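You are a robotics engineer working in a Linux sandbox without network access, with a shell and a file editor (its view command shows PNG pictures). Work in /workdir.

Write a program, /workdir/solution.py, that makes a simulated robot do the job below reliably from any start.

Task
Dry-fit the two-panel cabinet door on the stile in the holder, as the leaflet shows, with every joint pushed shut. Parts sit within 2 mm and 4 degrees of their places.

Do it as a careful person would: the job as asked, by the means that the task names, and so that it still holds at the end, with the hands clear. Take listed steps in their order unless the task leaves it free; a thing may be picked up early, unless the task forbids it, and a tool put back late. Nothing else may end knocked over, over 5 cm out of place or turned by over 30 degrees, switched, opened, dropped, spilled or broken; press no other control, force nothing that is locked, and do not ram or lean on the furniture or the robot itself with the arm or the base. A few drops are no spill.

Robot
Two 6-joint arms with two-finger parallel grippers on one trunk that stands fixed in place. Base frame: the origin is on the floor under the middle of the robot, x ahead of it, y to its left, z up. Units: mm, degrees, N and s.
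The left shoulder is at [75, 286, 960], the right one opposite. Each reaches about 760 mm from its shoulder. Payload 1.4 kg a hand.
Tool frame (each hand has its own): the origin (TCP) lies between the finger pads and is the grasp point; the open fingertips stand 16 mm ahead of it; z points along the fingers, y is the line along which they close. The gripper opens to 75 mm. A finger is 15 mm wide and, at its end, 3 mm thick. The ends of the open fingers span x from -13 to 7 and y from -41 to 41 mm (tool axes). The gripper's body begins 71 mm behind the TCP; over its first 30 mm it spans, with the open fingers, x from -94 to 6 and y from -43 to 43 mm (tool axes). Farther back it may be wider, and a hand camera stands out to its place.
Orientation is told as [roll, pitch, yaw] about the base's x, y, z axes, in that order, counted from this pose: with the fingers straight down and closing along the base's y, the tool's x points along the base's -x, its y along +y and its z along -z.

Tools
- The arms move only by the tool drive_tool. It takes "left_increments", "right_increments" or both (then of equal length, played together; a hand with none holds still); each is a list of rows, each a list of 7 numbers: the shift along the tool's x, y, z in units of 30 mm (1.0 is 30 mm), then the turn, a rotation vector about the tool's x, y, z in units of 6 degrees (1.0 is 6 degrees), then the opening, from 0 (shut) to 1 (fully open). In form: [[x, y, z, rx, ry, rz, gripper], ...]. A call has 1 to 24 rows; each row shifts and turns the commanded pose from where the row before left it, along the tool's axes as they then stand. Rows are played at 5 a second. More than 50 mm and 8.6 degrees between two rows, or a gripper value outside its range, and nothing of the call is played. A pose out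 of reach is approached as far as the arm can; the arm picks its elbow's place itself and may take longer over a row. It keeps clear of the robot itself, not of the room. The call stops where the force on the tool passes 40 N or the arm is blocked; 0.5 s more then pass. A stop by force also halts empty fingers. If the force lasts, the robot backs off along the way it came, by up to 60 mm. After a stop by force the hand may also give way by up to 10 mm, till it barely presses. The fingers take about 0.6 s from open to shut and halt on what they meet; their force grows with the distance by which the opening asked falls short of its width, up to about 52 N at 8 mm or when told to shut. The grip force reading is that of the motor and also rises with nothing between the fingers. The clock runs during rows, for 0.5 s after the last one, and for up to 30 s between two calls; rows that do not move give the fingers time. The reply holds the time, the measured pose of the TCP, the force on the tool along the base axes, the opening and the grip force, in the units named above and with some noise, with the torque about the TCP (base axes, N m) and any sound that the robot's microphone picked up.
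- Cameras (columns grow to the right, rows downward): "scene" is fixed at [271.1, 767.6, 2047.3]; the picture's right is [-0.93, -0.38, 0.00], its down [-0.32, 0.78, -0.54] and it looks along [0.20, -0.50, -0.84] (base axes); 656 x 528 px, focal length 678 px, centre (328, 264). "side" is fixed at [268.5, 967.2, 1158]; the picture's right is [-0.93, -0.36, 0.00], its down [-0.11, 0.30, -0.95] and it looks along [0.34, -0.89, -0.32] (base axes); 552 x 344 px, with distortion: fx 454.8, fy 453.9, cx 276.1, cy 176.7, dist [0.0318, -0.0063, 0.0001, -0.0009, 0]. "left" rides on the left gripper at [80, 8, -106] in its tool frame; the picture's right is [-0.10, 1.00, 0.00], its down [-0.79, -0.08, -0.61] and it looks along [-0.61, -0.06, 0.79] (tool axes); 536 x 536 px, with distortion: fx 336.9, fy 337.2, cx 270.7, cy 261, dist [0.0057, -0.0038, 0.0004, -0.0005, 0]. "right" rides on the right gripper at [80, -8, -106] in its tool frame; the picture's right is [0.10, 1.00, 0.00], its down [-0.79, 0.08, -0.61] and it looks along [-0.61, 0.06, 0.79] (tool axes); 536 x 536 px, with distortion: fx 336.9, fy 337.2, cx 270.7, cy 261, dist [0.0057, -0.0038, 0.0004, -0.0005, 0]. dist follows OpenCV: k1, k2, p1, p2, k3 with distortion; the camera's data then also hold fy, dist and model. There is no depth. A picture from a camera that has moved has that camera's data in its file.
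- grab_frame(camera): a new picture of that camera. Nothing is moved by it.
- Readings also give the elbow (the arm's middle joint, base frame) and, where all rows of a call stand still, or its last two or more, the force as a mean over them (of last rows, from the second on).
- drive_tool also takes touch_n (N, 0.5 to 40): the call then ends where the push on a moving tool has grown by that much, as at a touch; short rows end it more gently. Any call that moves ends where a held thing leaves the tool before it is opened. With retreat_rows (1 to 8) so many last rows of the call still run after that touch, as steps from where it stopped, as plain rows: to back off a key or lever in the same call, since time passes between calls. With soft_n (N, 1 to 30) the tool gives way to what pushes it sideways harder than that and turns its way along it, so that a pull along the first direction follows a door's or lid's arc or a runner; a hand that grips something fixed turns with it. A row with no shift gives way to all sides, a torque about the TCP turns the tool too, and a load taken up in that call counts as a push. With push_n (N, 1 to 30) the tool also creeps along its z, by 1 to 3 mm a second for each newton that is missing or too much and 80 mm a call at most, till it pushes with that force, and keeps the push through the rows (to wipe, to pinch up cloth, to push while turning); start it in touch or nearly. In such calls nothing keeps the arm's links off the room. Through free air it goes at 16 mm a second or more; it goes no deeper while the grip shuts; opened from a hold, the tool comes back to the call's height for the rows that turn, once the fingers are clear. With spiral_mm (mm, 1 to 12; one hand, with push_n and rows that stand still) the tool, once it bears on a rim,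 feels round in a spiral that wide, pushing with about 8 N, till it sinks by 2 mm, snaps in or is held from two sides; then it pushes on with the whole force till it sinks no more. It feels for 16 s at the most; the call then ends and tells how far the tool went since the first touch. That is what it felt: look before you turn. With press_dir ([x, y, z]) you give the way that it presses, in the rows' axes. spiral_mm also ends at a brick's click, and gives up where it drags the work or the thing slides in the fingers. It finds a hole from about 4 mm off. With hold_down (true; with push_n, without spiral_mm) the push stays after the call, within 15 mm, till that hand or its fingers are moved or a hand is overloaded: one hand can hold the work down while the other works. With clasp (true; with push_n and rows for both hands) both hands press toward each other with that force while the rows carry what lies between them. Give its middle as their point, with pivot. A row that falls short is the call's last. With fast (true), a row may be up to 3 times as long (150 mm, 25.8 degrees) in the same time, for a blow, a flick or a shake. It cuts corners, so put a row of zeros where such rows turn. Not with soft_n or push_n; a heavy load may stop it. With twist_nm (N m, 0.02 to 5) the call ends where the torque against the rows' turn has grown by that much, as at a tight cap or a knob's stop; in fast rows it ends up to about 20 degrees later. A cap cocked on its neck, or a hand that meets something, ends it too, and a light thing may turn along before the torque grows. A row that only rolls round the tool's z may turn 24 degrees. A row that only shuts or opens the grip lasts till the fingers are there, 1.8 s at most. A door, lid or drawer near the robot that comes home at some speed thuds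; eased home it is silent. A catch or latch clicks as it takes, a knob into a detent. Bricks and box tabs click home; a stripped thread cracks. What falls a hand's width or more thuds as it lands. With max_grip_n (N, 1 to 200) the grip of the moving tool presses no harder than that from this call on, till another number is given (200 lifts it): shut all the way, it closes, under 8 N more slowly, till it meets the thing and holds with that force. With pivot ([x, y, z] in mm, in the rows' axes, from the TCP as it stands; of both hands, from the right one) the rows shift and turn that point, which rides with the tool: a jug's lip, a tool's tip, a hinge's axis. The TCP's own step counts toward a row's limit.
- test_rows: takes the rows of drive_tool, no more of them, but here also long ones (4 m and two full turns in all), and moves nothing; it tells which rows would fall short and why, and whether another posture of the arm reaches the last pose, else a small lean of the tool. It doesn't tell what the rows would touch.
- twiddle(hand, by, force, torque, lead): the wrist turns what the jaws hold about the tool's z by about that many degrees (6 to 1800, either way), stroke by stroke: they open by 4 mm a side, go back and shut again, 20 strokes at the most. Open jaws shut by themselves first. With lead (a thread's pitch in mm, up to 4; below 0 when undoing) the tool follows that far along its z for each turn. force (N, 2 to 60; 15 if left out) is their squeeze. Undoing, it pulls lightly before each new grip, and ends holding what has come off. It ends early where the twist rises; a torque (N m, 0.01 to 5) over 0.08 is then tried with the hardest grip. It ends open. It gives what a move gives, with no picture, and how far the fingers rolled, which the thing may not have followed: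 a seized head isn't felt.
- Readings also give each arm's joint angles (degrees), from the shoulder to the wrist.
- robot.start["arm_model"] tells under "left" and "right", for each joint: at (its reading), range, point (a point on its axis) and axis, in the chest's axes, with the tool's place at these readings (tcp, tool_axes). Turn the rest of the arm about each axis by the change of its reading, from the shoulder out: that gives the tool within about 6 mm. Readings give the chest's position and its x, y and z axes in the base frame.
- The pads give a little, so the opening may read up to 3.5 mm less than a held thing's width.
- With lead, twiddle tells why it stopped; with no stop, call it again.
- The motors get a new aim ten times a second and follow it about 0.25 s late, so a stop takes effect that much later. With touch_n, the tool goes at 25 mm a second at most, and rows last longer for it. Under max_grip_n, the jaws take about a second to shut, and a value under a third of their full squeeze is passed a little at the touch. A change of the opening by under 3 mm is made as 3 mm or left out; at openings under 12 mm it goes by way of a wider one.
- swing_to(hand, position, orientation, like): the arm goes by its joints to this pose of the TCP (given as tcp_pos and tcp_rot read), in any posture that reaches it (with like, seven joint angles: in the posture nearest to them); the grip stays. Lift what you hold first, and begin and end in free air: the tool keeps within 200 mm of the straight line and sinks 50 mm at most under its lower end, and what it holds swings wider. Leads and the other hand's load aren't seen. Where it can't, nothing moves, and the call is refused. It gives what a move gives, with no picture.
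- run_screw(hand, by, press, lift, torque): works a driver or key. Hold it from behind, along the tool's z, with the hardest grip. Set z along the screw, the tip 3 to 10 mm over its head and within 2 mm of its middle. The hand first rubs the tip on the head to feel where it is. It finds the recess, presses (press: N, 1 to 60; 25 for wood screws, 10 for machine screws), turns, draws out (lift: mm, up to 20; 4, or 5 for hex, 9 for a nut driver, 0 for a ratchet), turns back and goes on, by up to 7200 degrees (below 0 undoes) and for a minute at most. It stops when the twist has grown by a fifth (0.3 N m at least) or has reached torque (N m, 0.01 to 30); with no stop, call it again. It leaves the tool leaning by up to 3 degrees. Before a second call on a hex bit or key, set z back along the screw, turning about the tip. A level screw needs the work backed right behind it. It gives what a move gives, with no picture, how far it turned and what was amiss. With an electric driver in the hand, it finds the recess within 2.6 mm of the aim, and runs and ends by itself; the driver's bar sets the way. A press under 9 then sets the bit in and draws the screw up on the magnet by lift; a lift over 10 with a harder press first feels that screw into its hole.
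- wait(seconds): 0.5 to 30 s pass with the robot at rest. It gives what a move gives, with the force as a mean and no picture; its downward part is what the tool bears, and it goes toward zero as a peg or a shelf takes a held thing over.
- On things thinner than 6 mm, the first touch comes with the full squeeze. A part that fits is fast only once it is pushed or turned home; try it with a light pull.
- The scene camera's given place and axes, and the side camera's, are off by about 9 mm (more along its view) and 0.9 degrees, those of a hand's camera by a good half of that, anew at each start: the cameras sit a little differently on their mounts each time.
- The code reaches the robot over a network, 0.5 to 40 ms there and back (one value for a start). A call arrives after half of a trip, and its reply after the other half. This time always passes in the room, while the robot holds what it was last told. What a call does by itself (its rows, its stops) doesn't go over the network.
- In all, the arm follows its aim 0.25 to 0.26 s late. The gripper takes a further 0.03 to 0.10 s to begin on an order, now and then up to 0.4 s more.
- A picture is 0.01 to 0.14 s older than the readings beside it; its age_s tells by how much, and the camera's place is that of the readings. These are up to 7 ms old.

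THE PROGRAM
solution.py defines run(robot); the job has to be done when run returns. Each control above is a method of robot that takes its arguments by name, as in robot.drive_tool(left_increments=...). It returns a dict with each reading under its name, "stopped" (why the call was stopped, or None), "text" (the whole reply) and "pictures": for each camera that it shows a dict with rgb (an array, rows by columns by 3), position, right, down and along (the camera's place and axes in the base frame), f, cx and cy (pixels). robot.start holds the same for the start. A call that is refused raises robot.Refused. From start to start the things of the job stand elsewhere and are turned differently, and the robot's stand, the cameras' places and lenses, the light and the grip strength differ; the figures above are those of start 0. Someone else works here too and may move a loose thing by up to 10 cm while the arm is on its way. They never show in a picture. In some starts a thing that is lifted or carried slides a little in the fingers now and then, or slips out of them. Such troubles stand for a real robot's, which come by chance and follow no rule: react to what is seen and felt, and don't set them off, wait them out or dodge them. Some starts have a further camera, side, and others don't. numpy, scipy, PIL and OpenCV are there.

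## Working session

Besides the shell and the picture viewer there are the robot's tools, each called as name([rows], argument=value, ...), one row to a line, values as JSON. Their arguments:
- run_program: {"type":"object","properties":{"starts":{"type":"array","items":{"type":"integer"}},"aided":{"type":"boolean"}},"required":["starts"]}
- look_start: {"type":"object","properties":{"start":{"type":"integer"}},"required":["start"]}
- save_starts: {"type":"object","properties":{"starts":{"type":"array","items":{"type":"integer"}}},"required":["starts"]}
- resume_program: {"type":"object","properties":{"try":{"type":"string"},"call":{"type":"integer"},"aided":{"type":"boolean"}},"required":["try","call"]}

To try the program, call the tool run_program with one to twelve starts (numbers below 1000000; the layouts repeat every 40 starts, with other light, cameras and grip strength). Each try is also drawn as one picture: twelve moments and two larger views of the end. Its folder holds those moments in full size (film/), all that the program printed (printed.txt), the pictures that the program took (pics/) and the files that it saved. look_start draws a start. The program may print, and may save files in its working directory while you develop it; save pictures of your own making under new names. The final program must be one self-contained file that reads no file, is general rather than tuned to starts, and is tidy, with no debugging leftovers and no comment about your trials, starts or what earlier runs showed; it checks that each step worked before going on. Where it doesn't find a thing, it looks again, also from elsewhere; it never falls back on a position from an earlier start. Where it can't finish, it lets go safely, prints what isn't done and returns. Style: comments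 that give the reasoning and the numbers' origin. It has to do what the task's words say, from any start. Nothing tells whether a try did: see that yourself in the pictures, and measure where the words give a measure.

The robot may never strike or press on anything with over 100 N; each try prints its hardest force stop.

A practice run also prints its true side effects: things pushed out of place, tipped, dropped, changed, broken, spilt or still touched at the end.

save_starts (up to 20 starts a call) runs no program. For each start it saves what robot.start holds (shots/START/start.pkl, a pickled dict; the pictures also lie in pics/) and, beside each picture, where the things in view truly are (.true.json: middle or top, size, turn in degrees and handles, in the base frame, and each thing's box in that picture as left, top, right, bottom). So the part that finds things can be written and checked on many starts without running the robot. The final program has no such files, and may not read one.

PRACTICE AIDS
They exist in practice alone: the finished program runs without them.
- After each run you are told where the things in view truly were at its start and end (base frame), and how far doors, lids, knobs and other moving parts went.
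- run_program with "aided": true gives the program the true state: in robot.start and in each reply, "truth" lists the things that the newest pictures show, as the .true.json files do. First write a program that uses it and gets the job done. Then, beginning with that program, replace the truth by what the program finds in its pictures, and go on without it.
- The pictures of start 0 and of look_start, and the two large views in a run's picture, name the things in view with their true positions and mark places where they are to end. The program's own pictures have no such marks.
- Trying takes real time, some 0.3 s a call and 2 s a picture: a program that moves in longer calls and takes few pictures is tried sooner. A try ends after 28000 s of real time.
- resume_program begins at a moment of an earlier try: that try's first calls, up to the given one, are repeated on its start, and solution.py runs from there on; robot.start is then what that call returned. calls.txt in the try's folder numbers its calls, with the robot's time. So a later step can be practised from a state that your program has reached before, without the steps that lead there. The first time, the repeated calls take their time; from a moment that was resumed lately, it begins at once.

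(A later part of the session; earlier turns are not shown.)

```bash
cd /workdir; cat src/j_fitting.py
```

```text
# ---------------------------------------------------------------------------
# Putting a part into its seat, and pushing it home
# ---------------------------------------------------------------------------

SHUT = 0.9                              # a joint with a smaller gap (mm) is taken as shut
NEARLY = 1.4                            # the last pushes on the upper stile shut such a gap below
FORCES = (18, 27, 35, 41)               # push fits take up to about 25 N; the robot stops at 40
FLANK = np.array([5.4, 0, 2])           # on the straight side of the shut fingers
# What the pictures cannot resolve is searched for, a little way along and across the door.
SEARCH = ((0, 0), (0, 0), (0, 1.5), (0, -1.5), (1.5, 0), (-1.5, 0))
FEELING = (0, 2.2, -2.2, 4.4, -4.4)     # a groove catches a panel's edge from 1.9 mm off
DAB = 7.5                               # how far a panel is set in: its bevel takes 4 mm


class NoGroove(Setback):
    """A panel's corner has not found its groove."""


def look_at_joint(cell, freedom, least=0.42):
    """Both hand cameras look, so that neither has to judge a distance along its line of sight."""
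    standing = cell.door and cell.door[0] not in freedom.members
    return cell.locate(cell.arms, [freedom] + (cell.rocking() if standing else []), 16, least)


def lower_edge(arm, way):
    """The two ends of the held part's lower edge, in the tool's frame."""
    half, up = way.seat.kind.shape.half, np.sign(way.seat.T[2, 2])
    return apply(inv(way.flip @ arm.grasp), [(s * half[0], 0, -half[2] * up) for s in (-1, 1)])


def line_up(cell, arm, way, offset):
    """Brings the part's lower edge to just above where it goes in."""
    seat = way.seat
    beyond = seat.kind.shape.half[1] * 0.65 if seat.wedge else 0
    for height in (7, 4, 4, 4, 4):
        views = look_at_joint(cell, cell.in_jaws(arm))
        if height == 7 and seat.kind.lopsided and groove_contrast(cell, views, arm.held) < -0.06:
            arm.grasp = TWIST @ arm.grasp
            arm.carry()
            raise Setback(f"the {arm.held.name} has its groove on the other side")
        goal = shift(*offset) @ way.tool(arm.grasp, seat.entry + height, way.tilt, beyond)
        ends = lower_edge(arm, way)
        off = apply(arm.tool(), ends) - apply(goal, ends)
        say('line', height, off.ravel())
        if height == 4 and norm(off[:, :2]).max() < 1.0 and np.abs(off[:, 2]).max() < 3:
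            return
        arm.settle(goal, 0.8, points=ends)


def entered(cell, arm, seat, depth, within=8):
    """Looks whether the held part is so deep in its seat at both ends; beside it, it is 13 mm off."""
    look_at_joint(cell, cell.in_jaws(arm))
    misses = seat.misses(arm.held.T)
    say('entered', misses.ravel(), arm.force, np.array([cell.lean(r) for r in seat.rails]))
    return misses[:, 2].max() < seat.entry - depth and np.abs(misses[:, :2]).max() < within


def plug_in(cell, arm, way, offset):
    """Lowers a part onto its tapered tenons; tells whether it went past their tips."""
    seat, part = way.seat, arm.held
    arm.move(shift(*offset) @ way.tool(arm.grasp, seat.entry - 3, 0), speed=3)
    say('down', seat.misses(part.T).ravel(), arm.force)
    if seat.misses(part.T)[:, 2].max() > seat.entry - 3.5:
        arm.shove(4, 6, sway=sway(seat))
    return entered(cell, arm, seat, 2)


def feel_for_groove(arm, corner, dabs, free):
    """Dabs a corner of the held panel down at one place after the other, until it sinks in."""
    for above, below in dabs:
        arm.settle(above, 0.9, 3, [corner], free)
        say('above', (apply(arm.tool(), corner) - apply(above, corner)))
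        for force in (0, 1.2):          # on its bevel it needs a little push
            arm.move(below, speed=3, force=-force * Z, point=corner)
            sunk = DAB + (apply(below, corner) - apply(arm.tool(), corner))[2]
            say('dab', force, (apply(arm.tool(), corner) - apply(below, corner)), arm.force)
            if not 1.2 < sunk < 4.5:
                break
        if sunk > 3:
            return below
        arm.move(above, speed=4)
    raise NoGroove


def corners_in(cell, arm, way, offset):
    """Sets a panel's corners into their grooves one after the other, as each rail sways by itself."""
    ends, level = lower_edge(arm, way), shift(*offset) @ way.tool(arm.grasp, way.seat.entry, way.lean)
    choices = []
    for (first, second), cant in itertools.product((ends, ends[::-1]), (7, 4.5, 0)):
        low = apply(level, first)
        along = unit(apply(level, second) - low)
        canted = tipped(level, np.cross(along, Z), cant, low)
        cost = strain(arm, shift(z=[[4], [-DAB]]) @ canted, arm.width, cell.obstacles(arm.held))[0]
        choices.append((min(cost, 2) - cant / 7, first, second, low, along, canted))
    _, first, second, low, along, canted = min(choices, key=lambda choice: choice[0])
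    say('cant', np.array([c[0] for c in choices]))
    # Each corner comes down a little inward, clear of the floor of its groove.
    sunk = feel_for_groove(arm, first, [shift(*(across * X + 1.8 * along)) @ shift(z=[4, -DAB]) @ canted
                                        for across in FEELING], True)
    motion = shift(*-2.8 * along) @ sunk @ inv(canted)
    feel_for_groove(arm, second, [
        tipped(motion @ np.array([canted, level]), np.cross(along, X), across / 121 / DEG, apply(motion, low))
        for across in FEELING], False)


def slide_in(cell, arm, way, offset):
    """Lowers a panel past its bevel into both grooves, and then on as far as the hand can go."""
    seat = way.seat
    try:
        corners_in(cell, arm, way, offset)
    except NoGroove:
        return False
    if not entered(cell, arm, seat, 4 - way.lean / 15, 5):
        return False
    stages = np.split(np.linspace(seat.entry - 14, way.hold, 10), [2, 4])
    for heights in stages if way.hold < seat.entry - 14 else ():
        arm.through([arm.solve(way.tool(arm.grasp, height, 0))[0] for height in heights], 8)
        say('slid', seat.misses(arm.held.T).ravel(), arm.force)
        height = seat.misses(arm.held.T)[:, 2].max()
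        if height > heights[-1] + 8:    # the hand cants it; let go, it goes on by itself
            way.hold = min(height, seat.entry - 7.5)
            arm.move(way.tool(arm.grasp, way.hold, 0), speed=3)
            return entered(cell, arm, seat, 4, 5)
    return True


def stand_up(arm, way):
    """Rights a part that leans in the mouth of its seat, so that it slides home.

    For that the jaws open to a loose fork: it need not be in line with the part, so it gets farther.
    """
    part, upright = arm.held, way.tool(arm.grasp, way.hold, -1)
    angles, near_tip = np.arange(0, 41, 5), apply(upright, 16 * Z) - X * arm.gripped / 2
    forks = 5 + arm.gripped * np.cos(angles * DEG) + (part.kind.way_out(arm.grasp) - 10) * np.sin(angles * DEG)
    goals = (tipped(upright, unit(np.cross(upright[:3, 2], X)), angles[:, None], near_tip)
             @ shift(y=(forks - arm.gripped) / 2 * np.sign(upright[0, 1])))
    best = np.argmax(np.minimum(arm.solve(goals)[1], 10))
    arm.relax()
    arm.held, part.T = None, way.seat.T @ shift(z=way.hold) @ way.flip
    arm.jaws(forks[best])
    arm.move(goals[best], speed=3)
    say('stood up', angles[best], forks[best], log6(inv(goals[best]) @ arm.tool()))


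def release(arm, way):
    """A panel drops out of the way by itself; from other parts the hand draws back."""
    part = arm.held
    if part.shape is PANEL and way.hold > way.seat.entry - 20:
        stand_up(arm, way)
    else:
        arm.relax()
    arm.held = None
    if part.shape is PANEL:
        arm.jaws(50)
    else:
        draw_back(arm, part)


def wedge_in(cell, arm, way, offset):
    """Sets the tilted stile's foot into the holder, draws it against the blocks and rights it.

    The arm is too soft to press by overshooting, so it is told the forces: down, and to the side.
    """
    seat, ends = way.seat, lower_edge(arm, way)

    def go(stages, down, aside):
        path, _ = arm.solve(np.array([shift(*offset) @ way.tool(arm.grasp, seat.entry - depth, tilt, beyond)
                                      for depth, tilt, beyond in stages]))
        arm.through(list(path), 8, force=aside * way.toward - down * Z, point=ends.mean(0))
        say('wedge', np.array(stages[-1]), seat.misses(arm.held.T).ravel(), arm.force, arm.width)

    go([(2, way.tilt, 0.65 * seat.kind.shape.half[1])], 1, 0)
    go([(3, way.tilt, 0)], 2, 3)
    go([(4, tilt, 0) for tilt in np.linspace(way.tilt, way.lean, 4)], 1, 1.5)
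    depth = min(seat.entry - way.hold, 10)
    go([(7, way.lean, 0), (depth, way.lean, 0)], *(1.5, 1) if way.lean else (0, 0))
    if not entered(cell, arm, seat, 3, 5):
        return False
    # The end blocks are lower than those at the sides, and leave a millimetre of play.
    offset = offset * Y
    arm.settle(shift(*offset) @ way.tool(arm.grasp, seat.entry - depth, way.lean), 0.7, points=ends,
               free=False)
    if way.lean:                        # let go with both lower edges in, it rights itself
        return True
    go([(15, 0, 0), (21, 0, 0)], 0, 0)
    if not entered(cell, arm, seat, 16, 5):
        return False
    go([(seat.entry, 0, 0)], 0, 0)
    return True


def sway(seat):
    """How much a push may swing across the door: a fraction of a newton tips the rails."""
    return 0.25 if seat.rails else 1.0


def coaxing(seat, part):
    """The sideways force that frees a loose fit: toward its lower end, and against its tilt."""
    ends, up = seat.misses(part.T)[:, 2], part.T[:3, 2] * np.sign(part.T[2, 2])
    force = seat.T[:3, 0] * np.clip((ends[0] - ends[1]) / 2, -4, 4) - X * np.clip(40 * up[0], -3, 3)
    return 0 * Z if seat.joints or seat.rails else force


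def push_home(cell, arm, way):
    """Pushes a gripped part down to where it is to be let go, unless it slides in the jaws."""
    seat, part, grasp = way.seat, arm.held, arm.grasp
    for count, force in enumerate(seat.pushes):
        gap = seat.misses(part.T)[:, 2].max() - way.hold
        if gap < SHUT + count / 2 or norm(log6(inv(grasp) @ arm.grasp)[:3]) > 3.5:
            break
        arm.shove(min(gap, 14), force, aside=coaxing(seat, part), sway=sway(seat))
        say('push', force, seat.misses(part.T).ravel(), arm.force, 'give %.1f' % arm.give(arm.q))
        look_at_joint(cell, cell.in_jaws(arm, 3))
        say('   seen', seat.misses(part.T).ravel(), log6(inv(grasp) @ arm.grasp), np.array([cell.lean(r) for r in seat.rails]))
    # A rail can swivel on its tenon; it is left square, for the panels' sake. Others are left upright.
    if seat.rails and abs(cell.lean(seat.rails[0])) > 1.5:
        arm.move(seat.upright @ inv(seat.T) @ arm.tool(), speed=3)
    askew = log6(inv(seat.T @ way.flip) @ part.T)[5] * part.T[2, 2]
    if abs(askew) > 1.2 and part.name == "rail":
        arm.move(about(part.T[:3, 3], rz(-askew)) @ arm.tool(), speed=3)
        say('square', askew, log6(inv(seat.T @ way.flip) @ part.T))


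def in_seat(seat, part, mm):
    """A part in its seat can slide up and down, rock a little, and has some play."""
    half = seat.kind.shape.half
    foot = part.T @ shift(z=(10 - half[2]) * np.sign(part.T[2, 2]))
    rock = min(1.5, mm / half[0] / DEG)
    return Freedom([part], foot, [0.5, 0.3, mm, 1.0, rock, min(1.0, 0.3 / half[0] / DEG)])


def follow_down(cell, way, part):
    """Finds a loose-fitting part that was let go: it may have slid home, part way, or not at all."""
    seat, perched = way.seat, part.T
    views = [cell.view(arm) for arm in cell.arms]
    cell.bodies.remove(part)
    cell.look(cell.arms, cell.rocking() if cell.door else (), 24, views)
    cell.bodies.append(part)
    results = []
    for height in (None, *np.arange(0, seat.misses(perched)[:, 2].max() + 4, 8)):
        part.T = perched if height is None else seat.T @ shift(z=height) @ way.flip
        fit = Fit(views, [part], cell.bodies, [in_space(part, 3, 4) if height is None
                                               else in_seat(seat, part, 3)], 12)
        results.append((fit.evidence([part]) * (0.9 if height is None else 1), part.T))
    evidence, part.T = max(results, key=lambda result: result[0])
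    say('followed', np.array([e for e, _ in results]), seat.misses(part.T).ravel())
    if evidence < 0:
        cell.lose(part)
        raise Setback(f"the {part.name} is gone from its seat")


def fit_part(cell, plan, part):
    arm, way, seat = plan.arm, plan.way, plan.way.seat
    half = seat.kind.shape.half
    mouth = seat.T[:3, 3] + Z * (seat.entry - half[2])
    cell.attend(arm, [way.tool(arm.grasp, seat.entry + 16, way.tilt), way.tool(arm.grasp, way.hold, way.lean)],
                mouth + corners((-half[0], 0, 3), (half[0], 0, 25)) @ cell.holder.T[:3, :3].T,
                part.shape is PANEL)
    insert = plug_in if seat.joints else wedge_in if seat.wedge else slide_in
    for along, across in SEARCH:
        offset = cell.holder.T[:3, :3] @ (along, across, 0)
        line_up(cell, arm, way, offset)
        above = arm.tool()
        if insert(cell, arm, way, offset):
            break
        arm.move(shift(z=above[2, 3] - arm.tool()[2, 3] + 3) @ arm.tool())
    else:
        raise Setback(f"the {part.name} does not go in")
    if not way.lean:
        with contextlib.suppress(Setback):
            push_home(cell, arm, way)
    release(arm, way)
    part.examined = True
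    if not seat.joints:
        follow_down(cell, way, part)
        if seat.flip(part) is None:
            raise Setback(f"the {part.name} has not gone into its seat")
    cell.seat(seat, part, way.flip)


def press_pose(cell, arm, seat, point, force):
    """The cheapest way to set the shut fingers on a point, and the tool's point that bears."""
    part = seat.part
    heading, pitch, roll = grid(range(-90, 91, 15), [*range(0, 76, 6), 90], range(-90, 91, 30))
    level = pitch == 90
    R = rz(heading) @ ry(-pitch) @ DOWN @ rz((roll - heading) * ~level)
    bearing = np.where(level[:, None], FLANK, lowest_tip(R))
    T = pose(R, point - (R @ bearing[..., None])[..., 0])
    q, leeway = arm.solve(np.array([shift(z=14) @ T, shift(z=-8) @ T]))
    # Closing across the door, the tips would be narrow enough to sink into a mortise.
    i = np.flatnonzero((leeway.min(0) > 8) & (np.abs(R[:, 0, 1]) < 0.75))
    gap = body_gap(arm.balls(q[1, i], 0), ARM_RADII, cell.obstacles(*cell.door))
    door = body_gap(arm.balls(q[0, i], 0), ARM_RADII, cell.door) - 10
    give = arm.give(q[1, i])
    # On a swaying, narrow edge only the level flank stays put, but it makes the arm very soft.
    skids = bool(seat.rails) * (part.shape.half[1] < 6 or force < 5) * 3 * np.abs(R[i, 0, 2])
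    cost = np.full(len(T), np.inf)
    cost[i] = (np.where(level[i], 1.2, pitch[i] / 40 + skids) + np.abs(roll[i]) / 300 + give / 10
               + np.maximum(force - LONGEST_LEAD / give, 0) / 8
               + cramp(np.minimum(gap, 2 * door), leeway.min(0)[i]))
    best = cost.argmin()
    return cost[best], T[best], bearing[best]


def lowered(seat, part, x, by):
    """Where the part is if it has gone down at x; a long one then turns about its other end."""
    if len(seat.joints) < 2 or not x:
        return shift(z=-by) @ part.T
    return part.T @ about(-x * X, ry(by / (2 * x) / DEG * np.sign(part.T[2, 2])))


def press(cell, seat, x, forces):
    """Presses on a part's top at x along it, harder and harder, until that joint has gone down.

    A door that leans is first drawn upright, by the friction of a light touch.
    """
    part = seat.part

    def spot(T=None):
        return apply(upward(part.T if T is None else T), (x, 0, part.shape.half[2]))

    def gap():
        return np.interp(x, part.shape.half[0] * np.array([-1, 1]), seat.misses(part.T)[:, 2])

    def look(mm):
        look_at_joint(cell, in_seat(seat, part, mm))
        part.T = seat.snap(part.T)

    def right_door():
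        astray = (spot() - spot(seat.upright))[0]
        if seat.rails and abs(astray) > (4 if max(forces) > 1 else 1.5):
            arm.move(shift(-astray) @ arm.tool(), speed=3, force=-2 * Z, point=bearing)
            say('righted', astray)

    options = [(*press_pose(cell, arm, seat, spot(), np.median(forces)), arm) for arm in cell.arms]
    cost, T, bearing, arm = min(options, key=lambda option: option[0])
    if np.isinf(cost):
        raise NoWay("no hand reaches where the part has to be pressed")
    start, stroke = gap(), 7 if seat.joints else 30
    cell.shut(arm)
    cell.attend(arm, [shift(z=14) @ T, T], spot() + corners((0, -25, 2), (0, 25, 20)))
    for height in (6, 3):
        look(1.5)
        T[:3, 3] = spot() - T[:3, :3] @ bearing
        arm.settle(shift(z=height) @ T, points=[bearing])
    arm.move(shift(z=-2) @ T, speed=3)
    for force in forces:
        right_door()
        before = apply(arm.tool(), bearing)[2]
        arm.shove(np.clip(gap(), 0, stroke), force, bearing, coaxing(seat, part), sway(seat))
        sunk = max(before - apply(arm.tool(), bearing)[2], 0)
        part.T = lowered(seat, part, x, np.clip(gap(), 0, sunk))
        look(1.5 + sunk / 2)
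        astray = apply(arm.tool(), bearing) - spot()
        say('press', arm.name, x, force, 'give %.1f pitch %.0f sunk %.1f' % (arm.give(arm.q), angle_between(T[:3, 2], -Z), sunk), seat.misses(part.T).ravel(), astray, np.array([cell.lean(r) for r in seat.rails]))
        if gap() < max(SHUT, start - 7 if len(seat.joints) > 1 else 0) or norm(astray[:2]) > 7:
            break
    right_door()
    arm.move(shift(z=20) @ arm.tool())


def rub_loose(cell, seat):
    """Frees a panel that hangs askew, with a corner on the ledge at the end of the stile's groove.

    Pressing would only wedge it. The fingertips bear on its face, low down, and draw it sideways.
    """
    ends = seat.misses(seat.part.T)[:, 2]
    along, across = seat.T[:3, 0] * np.sign(ends[0] - ends[1]), seat.T[:3, 1] * np.sign(seat.T[0, 1])
    spot = seat.T[:3, 3] - 36 * Z - 3 * across
    heading, dip, roll = grid(range(-30, 31, 10), (5, 15, 25, 35), range(-90, 91, 45))
    R = rz(heading) @ ry(dip - 90) @ DOWN @ rz(roll)
    hands = pose(R, spot - 16 * R[..., 2])
    costs = [strain(arm, np.array([hands @ shift(z=-45), shift(*8 * (along - across)) @ hands]), 0,
                    cell.obstacles()) + angle_between(R[..., 2], across) / 90 for arm in cell.arms]
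    if np.isinf(np.min(costs)):
        raise NoWay("no hand reaches the panel's face")
    arm, hand = np.unravel_index(np.argmin(costs), np.shape(costs))
    arm, hand = cell.arms[arm], hands[hand]
    cell.shut(arm)
    cell.attend(arm, [hand @ shift(z=-45), hand], spot + corners((-20, -50, 0), (-5, 50, 90)))
    look_at_joint(cell, in_seat(seat, seat.part, 2.5))
    arm.settle(hand @ shift(z=-6))
    for way, force in ((0, 3 * across), (10, 4 * across + 3 * along), (10, 0 * across)):
        arm.move(shift(*way * along) @ hand, speed=2, force=force, point=16 * Z)
        say('rub', arm.name, log6(inv(hand) @ arm.tool()), arm.force, true(cell, 'door panel'))
    arm.move(arm.tool() @ shift(z=-45))


def inspect(cell, seat):
    """Measures how far a part stands proud of its seat, looking from elsewhere if need be."""
    part = seat.part
    for arm in (None, *cell.arms):
        with contextlib.suppress(Setback):
            if arm:
                cell.watch(arm, apply(part.T, part.shape.vertices) + 3 * Z, fresh=[arm.q])
            look_at_joint(cell, in_seat(seat, part, 2.5), 0.65 if part.shape is STILE else 0.5)
            say('seated', seat.name, seat.misses(part.T).ravel(), np.array([cell.lean(r) for r in seat.rails]))
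            if seat.flip(part) is not None:
                gaps, part.T = seat.gaps(part.T), seat.snap(part.T)
                return gaps
    cell.lose(part)
    raise Setback(f"the {part.name} is not in its seat")


def drive_home(cell, seat):
    """Presses on a part until all its joints are shut, and leaves the door upright.

    Tells the widest gap that is left. A panel has 3 mm of room under the upper stile. That stile
    stands 150 mm above where the door leans from, so it may lean by about a degree only.
    """
    last = seat is cell.seats[-1]
    allowed = 2.5 if seat.kind is PANEL_KIND else SHUT if last else NEARLY
    for count in range(1 + 3 * max(len(seat.joints), 1)):
        gaps = inspect(cell, seat)
        if seat.kind is PANEL_KIND and np.ptp(gaps) > 4:
            rub_loose(cell, seat)
        elif gaps.max() > allowed and not seat.joints:
            press(cell, seat, 0, (3, 5, 8))
        elif gaps.max() > allowed:
            # Pressed at an end, a stile may just see-saw about a tight joint in its middle.
            joint = 1 if last and count % 2 == 0 and gaps[1] > 2 else gaps.argmax()
            press(cell, seat, seat.joints[joint], FORCES)
        elif seat.rails and abs(np.mean([*map(cell.lean, seat.rails)])) > (1.0 if last else ASKEW):
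            press(cell, seat, 0, [1])
        else:
            return gaps.max()
    return inspect(cell, seat).max()
```

```bash
cd /workdir; cat src/l_job.py
```

```text
# ---------------------------------------------------------------------------
# The job
# ---------------------------------------------------------------------------

ATTEMPTS = 10                           # at one seat


def take_stock(cell):
    """What was taken for the holder counts as that only once a hand's camera has seen it."""
    if not (cell.left.sightings or cell.right.sightings):
        cell.missing = kit()
        find_holder(cell)
    survey(cell)


def choose(cell, seat):
    """The loose part that is to go into the seat."""
    parts = [body for body in cell.bodies if body.shape is seat.kind.shape and body not in cell.door]
    if not parts:
        raise Setback(f"there is nothing to make the {seat.name} of")
    if seat.kind is STILE_KIND:
        # A stile on or behind the holder must go first: later it could not be got at.
        return max(parts, key=lambda part: apply(part.T, STILE.vertices)[:, 0].max()
                   - 3 * body_gap(apply(part.T, STILE_KIND.balls), STILE_KIND.radii, [cell.holder],
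                                  bench=False))
    # The hand's camera trails below it, so the parts nearest to the robot are in its way.
    started = [part for part in parts if seat.flip(part) is not None]
    return min(started or parts, key=lambda part: min(pick_cost(cell, part), 9) + part.T[0, 3] / 200)


def fill(cell, seat):
    """Goes on from whatever state the work is in, until the seat holds its part."""
    for count in range(8):
        part = cell.left.held or cell.right.held
        if not part:
            survey(cell)
            part = choose(cell, seat)
            if (flip := seat.flip(part)) is not None:
                return cell.seat(seat, part, flip)
        elif not part.examined:
            check_grip(cell, cell.hand_with(part))
        awkward = 0 if cell.hand_with(part) else pick_cost(cell, part)
        with contextlib.suppress(NoWay):
            if part.shape is PANEL and part.carrier and awkward > 0.3 + 0.2 * count:
                bring_round(cell, part.carrier)
                continue
            if not part.carrier and awkward > max(5 - cell.setbacks, 2) + count:
                draw_near(cell, part)
                continue
        plan = Plan(cell, part, seat)
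        if np.isinf(plan.cost):
            if cell.hand_with(part):
                put_down(cell, cell.hand_with(part))
            raise Setback(f"no grasp gets the {part.name} into its seat")
        say('plan %.1f' % plan.cost, plan.arm.name, log6(plan.grasp.T), plan.approach and vars(plan.approach), plan.way and (-plan.way.lean * plan.way.toward[0], plan.way.hold))
        if not cell.hand_with(part):
            take(cell, plan, part)
        elif plan.way:
            return fit_part(cell, plan, part)
        else:
            hand_over(cell, plan, part)
    raise Setback(f"the {part.name} keeps changing hands")


def regain(cell):
    """After a setback: notes what has slipped out, and gets the hands clear of what they are at."""
    for arm in cell.arms:
        arm.failures += 1
        if arm.slipped():
            cell.lose(arm.held)
            arm.held = None
        elif arm.held:
            arm.held.examined = False
    for arm in sorted(cell.arms, key=lambda arm: bool(arm.held)):
        with contextlib.suppress(Setback):
            arm.relax()
            if cell.gaps(arm, arm.q) < 8 and (arm.held or arm.width > 2):
                arm.jaws(0 if arm.held else max(arm.opening, arm.width + 12))
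            for _ in range(4):
                if cell.gaps(arm, arm.q) < 8:
                    arm.move(shift(z=25) @ arm.tool() if arm.held else arm.tool() @ shift(z=-25))
    for arm in cell.arms:
        with contextlib.suppress(Setback):
            if not arm.held:
                cell.park(arm)


def persist(cell, step, attempts=ATTEMPTS):
    for cell.setbacks in range(attempts):
        try:
            return step()
        except Setback as setback:
            print(f"setback: {setback}")
            say('SETBACK', setback)
            regain(cell)
            if cell.setbacks == attempts - 1:
                raise


def complete(cell, seat):
    say('=====', seat.name)
    if seat in cell.open_seats():
        fill(cell, seat)
    # What stays just a little proud is pushed home by the parts above.
    if drive_home(cell, seat) > 4 and not seat.joints:
        cell.door.remove(seat.part)
        seat.part.jammed = True
        raise Setback(f"the {seat.name} is jammed")


def finish(cell):
    """If the upper stile is at its height over the lower one, all joints between them are shut."""
    top = cell.seats[-1]
    complete(cell, top)
    if inspect(cell, top).max() > 1.5 * SHUT:
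        raise Setback("the joints do not shut")


def run(robot):
    cell = Cell(robot)
    try:
        for arm in cell.arms:
            arm.anchor()
        persist(cell, functools.partial(take_stock, cell), 4)
        for seat in cell.seats:
            persist(cell, functools.partial(complete, cell, seat))
        persist(cell, functools.partial(finish, cell))
        print("The door is together.")
    except Setback:
        print("not done:", ", ".join(seat.name for seat in cell.open_seats()) or "the last joints")
    for arm in cell.arms:
        with contextlib.suppress(Setback):
            if arm.held:
                persist(cell, functools.partial(put_down, cell, arm), 3)
    try:
        persist(cell, functools.partial(put_back, cell), 4)
    except Setback:
        print("not done: the panels' stand is not back in its place")
    for arm in cell.arms:
        with contextlib.suppress(Setback):
            cell.park(arm)
```

```bash
cd /workdir; cat src/h_plan.py; cat src/e_arm.py
```

```text
# ---------------------------------------------------------------------------
# Planning: which hand grips a part how, and whether it has to change hands on its way
# ---------------------------------------------------------------------------

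HANDOVER = 1.0                          # costs are counted in hand-overs


def cramp(gap, leeway, fine=False):
    """What it costs to work close to things, or close to the arm's limits."""
    return np.where((gap > 0.5) & (leeway > 1), 0.7 * np.clip(1 - gap / 8, 0, 1)
                    + (1.8 if fine else 0.6) * np.clip(1 - leeway / 35, 0, 1) ** 2, np.inf)


def strain(arm, poses, opening, things):
    """What it costs the arm to take up each of a few poses in turn, for a stack of such choices."""
    q, leeway = arm.solve(poses)
    leeway, gap = leeway.min(0), np.zeros(leeway.shape[1:])
    gap[leeway > 1] = body_gap(arm.balls(q[:, leeway > 1], opening), ARM_RADII, things).min(0)
    return cramp(gap, leeway)


class Approach:
    """How a hand comes to a part, with the jaws `spare` mm wider than that.

    Where it does not reach otherwise it leans toward the robot, or is turned about the vertical
    by a `slant`; the part is then brought into line by being gripped and lifted.
    """

    def __init__(self, lean=0, slant=0, spare=20):
        self.lean, self.slant, self.spare = lean, slant, spare
        self.cost = (lean / 25) ** 2 + abs(slant) / 8 + (slant / 20) ** 2 + max(20 - spare, 0) / 10

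    def opening(self, width):
        return np.minimum(width + self.spare, OPEN)

    def pose(self, arm, part, grasp):
        """Where the jaws shut; a fingertip that would dig into the bench is raised."""
        T = part.T @ grasp.T
        across = unit(T[..., :3, 1] * (1, 1, 0))
        outward = np.sign((across * (T[..., :3, 3] - (60, 300 * arm.side, 0))).sum(-1, keepdims=True))
        T = tipped(tipped(T, np.cross(across * outward, Z), self.lean), Z, self.slant)
        lowest = tip_height(T) - np.abs(T[..., 2, 1]) * (self.opening(grasp.width) / 2 + 3.2)
        return shift(z=np.maximum(TABLE + 1.5 - lowest, 0) * bool(self.lean)) @ T


def tip_height(T):
    """Of the lower corner of a fingertip, midway between the jaws."""
    return apply(T, np.array([(-6, 0, 16), (5, 0, 16)]))[..., 2].min(-1)


IN_LINE = [Approach()]
LEANING = [Approach(lean, 0, 20 + lean / 2) for lean in (10, 20, 30, 40)]
SKEWED = [Approach(lean, slant, spare + abs(slant) / 2) for lean, spare in ((7, 10), (13, 11), (13, 16), (30, 35))
          for slant in (0, -8, 8, -16, 16, -25, 25)]


def pick_options(cell, arm, part):
    """The cost of each grasp for taking the part from where it rests, and the approach it needs."""
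    grasps, top = part.kind.grasps, apply(part.T, part.shape.vertices)[:, 2].max()
    best, approaches = np.full(len(grasps.T), np.inf), np.full(len(grasps.T), None)
    for approach in IN_LINE + (LEANING + SKEWED) * (part.kind is STILE_KIND):
        if approach.cost > best.min() + 2:
            continue
        T = approach.pose(arm, part, grasps)
        q, leeway = arm.solve(np.array([T, T @ shift(z=-grasps.approach / 2),
                                        T @ shift(z=-grasps.approach), shift(z=part.kind.lift) @ T]))
        leeway, cost = leeway.min(0), grasps.cost + approach.cost
        overlap = top - tip_height(T) - np.abs(T[:, 2, 1]) * grasps.width / 2       # of the upper pad
        i = np.flatnonzero((leeway > 1) & (cost < best) & (overlap > 4))
        balls = arm.balls(q[:3, i], approach.opening(grasps.width[i]))
        cost = cost[i] + cramp(body_gap(balls, ARM_RADII, cell.obstacles()).min(0), leeway[i])
        approaches[i[cost < best[i]]] = approach
        best[i] = np.minimum(best[i], cost)
    return best, approaches


def pick_cost(cell, part):
    return min(pick_options(cell, arm, part)[0].min() for arm in cell.arms)


class Fitting:
    """One way to put a part into its seat: turned by a flip, and leaning to the robot or from it."""

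    def __init__(self, seat, flip, lean, hold):
        self.seat, self.flip, self.lean, self.hold = seat, flip, abs(lean), hold
        self.toward = X if lean < 0 else -X     # where it leans
        self.tilt = max(self.lean, seat.wedge)  # as it arrives

    def tool(self, grasp, height, tilt, beyond=0.0):
        """The tool's pose with the part above its seat, tilted about its foot.

        The foot is the edge that is then lowest; it is `beyond` mm off its side of the seat.
        """
        seat, half = self.seat, self.seat.kind.shape.half
        # Deep in its seat, the part takes the rails along.
        T = seat.upright if seat.rails and height < seat.entry - 8 else seat.T
        axis, up = T[:3, 0] * np.sign(T[1, 0]) * self.toward[0], upward(T)[:3, 2]
        away = np.cross(up, axis)
        T = pose(EYE, up * height + away * beyond) @ T
        return tipped(T @ self.flip @ grasp, axis, tilt, T[:3, 3] - up * half[2] - away * half[1])


def seat_options(cell, arm, part, seat, grasps):
    """The cost of each grasp for fitting the part, and the way that it would be fitted."""
    best, ways = np.full(len(grasps.T), np.inf), np.full(len(grasps.T), None)
    things = cell.obstacles(part)
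    for (lean, hold, extra), flip in itertools.product(seat.ways, part.kind.flips):
        way = Fitting(seat, flip, lean, hold)
        cost = grasps.cost + extra
        i = np.flatnonzero(cost < best)
        G = grasps.T[i]
        last = way.tool(G, hold, way.lean)
        back = grasps.back[i] * (part.shape is not PANEL)       # a panel drops out of the way
        q, leeway = arm.solve(np.array([last, last @ shift(z=-back), way.tool(G, seat.entry - 2, way.lean),
                                        way.tool(G, seat.entry + 10, way.tilt)]))
        leeway = leeway.min(0) - 3
        i, q, leeway = i[leeway > 1], q[:, leeway > 1], leeway[leeway > 1]
        gap = body_gap(arm.balls(q, grasps.width[i] + 6), ARM_RADII, things).min(0)
        cost = cost[i] + cramp(gap, leeway, True) + bool(seat.joints) * arm.give(q[0]) / 25
        ways[i[cost < best[i]]] = way
        best[i] = np.minimum(best[i], cost)
    return best, ways


class Meetings:
    """Random poses of a part in the air over the bench, where both hands may reach it."""

    def __init__(self, cell, part):
        self.cell, self.part, count = cell, part, 700
        x = max(cell.holder.T[0, 3] - 150, 390)
        self.T = pose(Rotation.random(count, random_state=cell.rng).as_matrix(),
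                      cell.rng.uniform((x - 30, -70, 860), (x + 40, 70, 1080), (count, 3)))

    def reached(self, arm, grasps):
        return arm.solve(self.T @ grasps.T[:, None])[1] > 20

    def costs(self, giver, given, taken):
        """For every pair of a grasp of the giver and one of the other hand."""
        chances = self.reached(giver, given) @ self.reached(giver.other, taken).T.astype(float)
        cost = np.full(chances.shape, np.inf)
        holding = hand_centres(given.T, given.width + 6)
        taking = hand_centres(taken.T, taken.width + 14)
        for i, row in enumerate(chances):
            j = np.flatnonzero(row > 1)
            gap = ball_gap(holding[i], HAND_BALLS[:, 3], taking[j], HAND_BALLS[:, 3])
            cost[i, j] = np.where(gap > 4, HANDOVER + 1 / row[j] + np.clip(1 - gap / 16, 0, 1),
                                  np.inf)
        return cost

    def best(self, giver, given, taken):
        """The part's pose at which one pair of grasps has the most room, or None."""
        taker, kind, things = giver.other, self.part.kind, self.cell.obstacles(self.part)
        (a, a_leeway), (b, b_leeway) = (
            arm.solve(self.T @ G.T @ shift(z=np.linspace(0, -G.approach, 3))[:, None])
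            for arm, G in ((giver, given), (taker, taken)))
        leeway = np.minimum(a_leeway, b_leeway).min(0)
        i = np.flatnonzero(leeway > 8)
        a, b = giver.balls(a[:, i], given.width + 8), taker.balls(b[:, i], taken.width + 14)
        part, arms = apply(self.T[i], kind.balls), slice(len(HAND_BALLS), None)
        room = np.minimum.reduce([
            body_gap(a, ARM_RADII, things).min(0), body_gap(b, ARM_RADII, things).min(0),
            body_gap(part, kind.radii, things),
            *(ball_gap(p[0][:, arms], ARM_RADII[arms], q[0], ARM_RADII) for p, q in ((a, b), (b, a))),
            *(ball_gap(p[0][:, arms], ARM_RADII[arms], part, kind.radii) for p in (a, b))])
        hands = np.minimum(ball_gap(a[0], ARM_RADII, b, ARM_RADII),
                           ball_gap(a, ARM_RADII, b[0], ARM_RADII)).min(0)
        cost = self.T[i, 2, 3] / 200 - np.minimum(room, 45) / 30 - np.minimum(leeway[i], 50) / 50
        cost[(room < 18) | (hands < 2)] = np.inf
        return self.T[i[cost.argmin()]] if np.isfinite(cost).any() else None


def cheapest(cost, count):
    index = np.argsort(cost)[:count]
    return index[np.isfinite(cost[index])]


class Plan:
    """The cheapest chain of grasps from where a part is into its seat; only its start is kept.

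    `arm` has the part by `grasp`, or takes it so after an `approach`. It then fits it in the `way`
    given, or else passes it on at the pose `meeting` to the other hand's grasp `taken`.
    """

    def __init__(self, cell, part, seat):
        self.part, grasps, self.cost = part, part.kind.grasps[:], np.inf
        # What has failed is not just repeated: each setback makes the choice more random.
        grasps.cost = grasps.cost + cell.rng.uniform(0, 0.2 * min(cell.setbacks, 6), len(grasps.cost))
        self.way = self.meeting = None
        ends = {arm: seat_options(cell, arm, part, seat, grasps) for arm in cell.arms}
        holder = cell.hand_with(part)
        if holder:
            held = Grasps(holder.grasp[None], np.array([holder.width]),
                          np.array([0.5 * max(holder.failures - 1, 0)]), part.kind.way_out(holder.grasp[None]))
            starts = {holder: (held, np.zeros(1), [None])}
        else:
            starts = {arm: (grasps, *pick_options(cell, arm, part)) for arm in cell.arms}
        for arm, (first, cost, approaches) in starts.items():
            end, ways = seat_options(cell, arm, part, seat, first) if holder else ends[arm]
            i = np.argmin(cost + end)
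            if cost[i] + end[i] < self.cost:
                self.cost, self.way = cost[i] + end[i], ways[i]
                self.arm, self.grasp, self.approach = arm, first[i], approaches[i]
        meetings = Meetings(cell, part)
        for twice, (arm, (first, cost, approaches)) in itertools.product((0, 1), starts.items()):
            end = ends[arm if twice else arm.other][0]
            if cost.min() + end.min() + (1 + twice) * HANDOVER >= self.cost:
                continue
            i, k = cheapest(cost, 12 if twice else 36), cheapest(end, 16 if twice else 48)
            if twice:
                j = np.arange(len(grasps.T))
                back = meetings.costs(arm, grasps[k], grasps).T + end[k]
            else:
                j, back = k, end[k, None]
            there = cost[i, None] + meetings.costs(arm, first[i], grasps[j]) + grasps.cost[j]
            for _ in range(25):
                total = there + back.min(1)
                a, b = np.unravel_index(total.argmin(), total.shape)
                c = back[b].argmin()
                if total[a, b] >= self.cost:
                    break
                if twice and meetings.best(arm.other, grasps[j[b]], grasps[k[c]]) is None:
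                    back[b, c] = np.inf
                elif (meeting := meetings.best(arm, first[i[a]], grasps[j[b]])) is None:
                    there[a, b] = np.inf
                else:
                    self.cost, self.way, self.meeting = total[a, b], None, meeting
                    self.arm, self.grasp, self.approach = arm, first[i[a]], approaches[i[a]]
                    self.taken = grasps[j[b]]


# ---------------------------------------------------------------------------
# One arm: where it truly is, and how to make its soft joints go where they should
# ---------------------------------------------------------------------------

# The joints act like springs to their aims (N m a degree) and trail them by their friction
# (degrees); both follow from the torques and lags that the readings show.
STIFFNESS = np.array([80, 80, 80, 10, 10, 10]) * DEG
FRICTION = np.array([0.15, 0.42, 0.12, 0.1, 0.15, 0.15])
# Weights that the motors do not allow for may hang at these points: the link, then x, y and z.
BURDENS = np.array([(1, 0, 0, 200), (2, -60, 0, 200), (3, 0, 0, 74), (6, 0, 0, 0), (6, -90, 0, -100),
                    (6, 50, 40, -100), (6, 50, -40, -100)])
# How far the readings may be off: six joint zeros, the shoulder's pose, the tool's pose.
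DOUBT = np.array([1.5, 1.5, 1.5, 4, 2, 2, 25, 22, 10, 1, 1, 1.2, 1.5, 1.5, 1.5, 0.6, 0.6, 0.6])
WOBBLE = np.array([1.0, 1.0, 1.0, 0.25, 0.25, 0.25])     # what that model leaves unexplained
LONGEST_LEAD = 215.0                    # with its aim 240 mm ahead, the arm counts as blocked


class Setback(Exception):
    """A step went wrong in a way that a fresh look and another attempt may mend."""


class NoWay(Setback):
    """A move could not be planned; nothing has moved."""


class Arm:
    def __init__(self, robot, name):
        self.robot, self.name, self.side = robot, name, 1 if name == "left" else -1
        self.mount, self.mounted = camera_mount(self.side), False      # whether that was measured
        self.error, self.doubt, self.sightings = np.zeros(18), np.diag(DOUBT), []
        self.local = np.eye(4)          # what the newest picture adds to the model
        # Why the joints lag: the burdens (N), each joint's friction and the rest (degrees).
        self.causes = np.concatenate([np.zeros(7), FRICTION, np.zeros(6)])
        self.cause_doubt = np.diag(np.concatenate([np.full(7, 1.5), FRICTION / 2, np.full(6, 0.15)]) ** 2)
        self.opening, self.squeeze = OPEN, 200
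        self.held = self.grasp = None   # the part in the jaws, and the tool's pose in its frame
        self.gripped = 0.0              # the part's width between the jaws
        self.failures = 0               # setbacks with the present grasp
        self.adrift = True              # whether the robot may aim elsewhere than `aim`
        self.other = self.parked = None     # the other arm, and the posture in which this one waits
        self.read(robot.start)
        self.aim = self.q

    def read(self, reply):
        def get(key):
            return np.array(reply[f"{self.name}_{key}"], float)

        roll, pitch, yaw = get("tcp_rot")
        joints = np.delete(get("joint angles"), 2)
        # The pose is told more finely than the angles, but is ambiguous near a stretched arm.
        fine, _ = inverse(self.side, pose(rz(yaw) @ ry(pitch) @ rx(roll) @ DOWN, get("tcp_pos")))
        self.q = fine if np.abs(fine - joints).max() < 0.5 else joints
        self.width, self.force = float(get("grip_width")), get("wrist_force")
        self.carry()

    def slipped(self):
        return self.held and self.width < self.gripped - 4.5

    def carry(self):
        if self.held:
            self.held.T = self.tool() @ inv(self.grasp)

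    # -- where the arm is

    def model(self, q, error):
        return (exp6(error[..., 6:12]) @ forward(self.side, q + error[..., :6])
                @ exp6(error[..., 12:]))

    def tool(self, q=None):
        return self.local @ self.model(self.q if q is None else q, self.error)

    def solve(self, T):
        """The readings at which the tool is truly at T, and the leeway (mm) left to the limits."""
        T = inv(self.local @ exp6(self.error[6:12])) @ T @ inv(exp6(self.error[12:]))
        q, stretch = inverse(self.side, T)
        q = q - self.error[:6]
        return q, np.minimum(stretch, 2 * np.minimum(q - LOW, HIGH - q).min(-1))

    def balls(self, q=None, opening=None):
        q = self.q if q is None else q
        base = self.local @ exp6(self.error[6:12])
        frames = links(self.side, q + self.error[:6])
        rest = np.stack([apply(base @ frames[int(n)], p) for n, *p, _ in LINK_BALLS], -2)
        hand = hand_centres(self.tool(q), self.width if opening is None else opening)
        return np.concatenate([hand, rest], -2)

    def laden(self, q, opening):
        """The balls of the arm and of what it holds, and their radii."""
        if not self.held:
            return self.balls(q, opening), ARM_RADII
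        kind = self.held.kind
        return (np.vstack([self.balls(q, opening), apply(self.tool(q) @ inv(self.grasp), kind.balls)]),
                np.concatenate([ARM_RADII, kind.radii]))

    def screen(self):
        return Body("hand", hand_shape(round(self.width)), self.tool())

    def link_screens(self):
        frames = [exp6(self.error[6:12]) @ frame for frame in links(self.side, self.q + self.error[:6])]
        return [Body("link", shape, frames[number]) for number, shape in LINK_SCREENS]

    def camera_doubt(self):
        """The spread of the camera's pose, in its own frame."""
        camera = self.model(self.q, self.error) @ self.mount
        moved = self.model(self.q, self.error + 0.01 * self.doubt.T) @ self.mount
        spread = log6(inv(camera) @ moved).T / 0.01
        return np.linalg.cholesky(spread @ spread.T + np.diag(WOBBLE ** 2))

    def learn(self, camera, covariance):
        """Refits the model to all sightings of the camera's true pose, this one included."""
        weight = np.linalg.inv(np.linalg.cholesky(covariance + np.diag(WOBBLE ** 2)))
        self.sightings = self.sightings[:8] + self.sightings[8:][-50:] + [(self.q, camera, weight)]
        q, seen, weights = map(np.array, zip(*self.sightings))

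        def misses(error):
            off = log6(inv(self.model(q, error[..., None, :]) @ self.mount) @ seen)
            return (weights @ off[..., None])[..., 0]

        for _ in range(3):
            miss = misses(self.error)
            J = ((misses(self.error + np.diag(0.01 * DOUBT)) - miss) / 0.01).reshape(18, -1).T
            trust = np.repeat(1 / (1 + (miss ** 2).sum(1) / 30), 6)[:, None]
            H = J.T @ (trust * J) + np.eye(18)
            step = np.linalg.solve(H, (trust * J).T @ miss.ravel() + self.error / DOUBT)
            self.error = self.error - DOUBT * step
        self.doubt = DOUBT[:, None] * np.linalg.cholesky(np.linalg.inv(H))

    def fix(self, camera):
        self.local = camera @ inv(self.model(self.q, self.error) @ self.mount)

    # -- moving

    def play(self, aims, **options):
        """Sends the joints' aims as rows. After a stop the robot aims at where it stands."""
        aims = np.vstack([self.aim, aims])
        poses = forward(self.side, aims)
        steps = log6(inv(poses[:-1]) @ poses[1:])
        pieces = np.maximum(norm(steps[:, :3]) / 48, norm(steps[:, 3:]) / 8.2).astype(int) + 1
        aims = np.vstack([np.linspace(a, b, n + 1)[1:] for a, b, n in zip(aims, aims[1:], pieces)])
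        poses = forward(self.side, np.vstack([self.aim, aims[:24]]))
        steps = log6(inv(poses[:-1]) @ poses[1:]) / (30, 30, 30, 6, 6, 6)
        rows = np.column_stack([steps, np.full(len(steps), self.opening / OPEN)])
        try:
            reply = self.robot.drive_tool(**{f"{self.name}_increments": rows.tolist()}, **options)
        except self.robot.Refused as refusal:
            raise Setback(f"the {self.name} arm refused to move: {refusal}") from None
        self.aim = aims[:24][-1]
        self.read(reply)
        self.other.read(reply)
        if reply["stopped"]:
            self.aim, self.adrift = self.q, False
            raise Setback(f"the {self.name} arm was stopped: {reply['stopped']}")
        self.adrift |= "out of reach" in reply["text"]
        if len(aims) > 24:
            self.play(aims[24:], **options)

    def anchor(self):
        """Rows only tell steps, so the robot is told in full the pose that it aims at."""
        T = forward(self.side, self.q)
        with warnings.catch_warnings():
            warnings.simplefilter("ignore")
            angles = Rotation.from_matrix(T[:3, :3] @ DOWN).as_euler("xyz", degrees=True)
        with contextlib.suppress(self.robot.Refused):
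            reply = self.robot.swing_to(hand=self.name, position=T[:3, 3].tolist(),
                                        orientation=angles.tolist())
            self.aim, self.adrift = self.q, False
            self.read(reply)

    def glide(self, aims, speed=30.0, rest=1):
        """Through the given aims at up to `speed` mm a row, starting and ending gently."""
        aims = np.vstack([self.aim, np.clip(aims, LOWEST, HIGHEST)])
        fine = np.vstack([np.linspace(a, b, 8, endpoint=False) for a, b in zip(aims, aims[1:])]
                         + [aims[-1]])
        poses = forward(self.side, fine)
        steps = log6(inv(poses[:-1]) @ poses[1:])
        length = np.maximum(norm(steps[:, :3]), 5 * norm(steps[:, 3:])) / speed
        way = np.concatenate([[0], np.cumsum(length + 1e-9)])
        count = int(np.ceil(way[-1] + min(2.0, way[-1])))
        pace = np.minimum(np.minimum(np.arange(count), np.arange(count)[::-1]) + 1, 3)
        marks = np.cumsum(pace) / pace.sum() * way[-1]
        rows = np.column_stack([np.interp(marks, way, column) for column in fine.T])
        self.play(np.vstack([rows] + [rows[-1]] * rest))

    def lead(self, q, force, point=PINCH):
        """How far the aims must be ahead of the joints to exert a force at a point of the tool."""
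        q = q + self.error[:6]
        return torques(self.side, q, apply(forward(self.side, q), point), force) / STIFFNESS

    def lags(self, q, travel):
        """What each cause adds to the joints' lag, when they have just travelled to q."""
        frames = np.array(links(self.side, q))[BURDENS[:, 0]]
        points = apply(frames, BURDENS[:, None, 1:])[:, 0]
        sags = torques(self.side, q, points, Z) * (np.arange(6) <= BURDENS[:, :1]) / STIFFNESS
        return np.hstack([sags.T, np.diag(np.tanh(travel / 0.15)), np.eye(6)])

    def aim_for(self, q, travel=np.zeros(6)):
        """The aims at which the joints come to rest at q, in free air."""
        load = self.lead(q, Z * self.held.kind.weight, inv(self.grasp)[:3, 3]) if self.held else 0
        return q + self.lags(q, travel) @ self.causes + load

    def learn_lag(self, q, travel):
        """A Kalman step on what the joints have fallen short of q; wild misses count little."""
        H, miss = self.lags(q, travel), q - self.q
        P = self.cause_doubt + np.diag([0] * 13 + [0.03 ** 2] * 6)
        # The robot's own solution for the joints is a millimetre or so off, more than that when
        # it is put in degrees of a stretched arm.
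        slack = inverse(self.side, pose(EYE, 1.5 * EYE) @ forward(self.side, q))[0] - q
        S = H @ P @ H.T + np.diag((0.7 * FRICTION) ** 2) + slack.T @ slack
        gain = P @ H.T @ np.linalg.inv(S) / (1 + miss @ np.linalg.solve(S, miss) / 40)
        self.causes, self.cause_doubt = self.causes + gain @ miss, P - gain @ H @ P

    def give(self, q):
        """How many mm the aim has to go down for each newton of a push, in a stack of postures."""
        ahead = self.tool(q[..., None, :] + np.eye(6))[..., 2, 3] - self.tool(q)[..., None, 2, 3]
        return (ahead ** 2 / DEG / 1000 / STIFFNESS).sum(-1)

    def through(self, path, speed=30.0, free=False, force=0 * Z, point=PINCH):
        """Takes the joints through a path of readings, bearing with a force on what they meet.

        If the path ends in `free` air, it teaches how the joints lag.
        """
        travels = np.diff([self.q, *path], axis=0)
        self.glide([self.aim_for(q, travel) + self.lead(q, force, point)
                    for q, travel in zip(path, travels)], speed)
        if free and self.adrift:
            self.anchor()
            self.glide([self.aim_for(path[-1])])
        elif free:
            log_lag(self, path[-1], travels[-1])
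            self.learn_lag(path[-1], travels[-1])

    def straight(self, T):
        """The readings along a straight line from here to T."""
        start = self.tool()
        way = log6(inv(start) @ T)
        count = int(max(norm(way[:3]) / 12, norm(way[3:]) / 4)) + 1
        path, leeway = self.solve(start @ exp6(np.linspace(0, way, count + 1)[1:]))
        if leeway.min() < -3:
            raise NoWay(f"the {self.name} arm does not reach")
        return list(path)

    def move(self, T, speed=12.0, **options):
        self.through(self.straight(T), speed, **options)

    def settle(self, T, within=1.2, tries=4, points=(PINCH,), free=True):
        """Moves to T and nudges until some points of the tool are there: the joints stick and slip."""
        self.move(T, 12 if free else 3, free=free)
        goal, _ = self.solve(T)  # dev
        for attempt in range(tries):
            miss = norm((apply(self.tool(), points) - apply(T, points)) * (1, 1, 0.5)).max()
            if miss < within:
                break
            if miss > 6: say('FAR', attempt, self.name, log6(inv(T) @ self.tool()), goal - self.q, self.force)
            if miss > 8 and attempt > 1:
                raise Setback(f"something holds the {self.name} arm back")
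            nudge = exp6(0.8 * log6(inv(self.tool()) @ T))
            before = self.q  # dev
            self.glide([inverse(self.side, forward(self.side, self.aim) @ nudge)[0]])
            log_lag(self, goal, self.q - before, 'nudge')

    def shove(self, travel, force, point=PINCH, aside=0 * Z, sway=1.0):
        """Pushes down through a point of the tool, on something that may give by `travel`.

        The push swings round the vertical, as the joints' friction would else cant the part;
        `sway` scales that swing across the door.
        """
        q, _ = self.solve(shift(z=-np.linspace(0, travel, 24)) @ self.tool())
        give = self.give(q[-1])
        force = min(force, LONGEST_LEAD / give)
        ramp = int(force * give / 40) + 1
        down = np.interp(range(24), (-1, ramp, 22 - ramp, 22), (0, force, force, 2))
        swing = np.interp(range(24), (ramp - 1, 20 - ramp, 22 - ramp), (0, 1, 0))[:, None]
        circle = rz(65 * np.arange(24))[..., 0] * (sway, 1, 0)
        forces = swing * (min(force / 3, 2 + force / 12) * circle + aside) - np.outer(down, Z)
        with contextlib.suppress(Setback):
            self.play(np.clip(q + self.aim_for(q[-1]) - q[-1] + self.lead(q[-1], forces, point),
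                              LOWEST, HIGHEST))
        self.relax(-Z, point)

    def relax(self, force=0 * Z, point=PINCH):
        self.glide([self.aim_for(self.q) + self.lead(self.q, force, point)])

    def jaws(self, opening, squeeze=200):
        self.opening, options = float(np.clip(opening, 0, OPEN)), {}
        if squeeze != self.squeeze:
            self.squeeze = options["max_grip_n"] = squeeze
        self.play([self.aim] * 3, **options)
```

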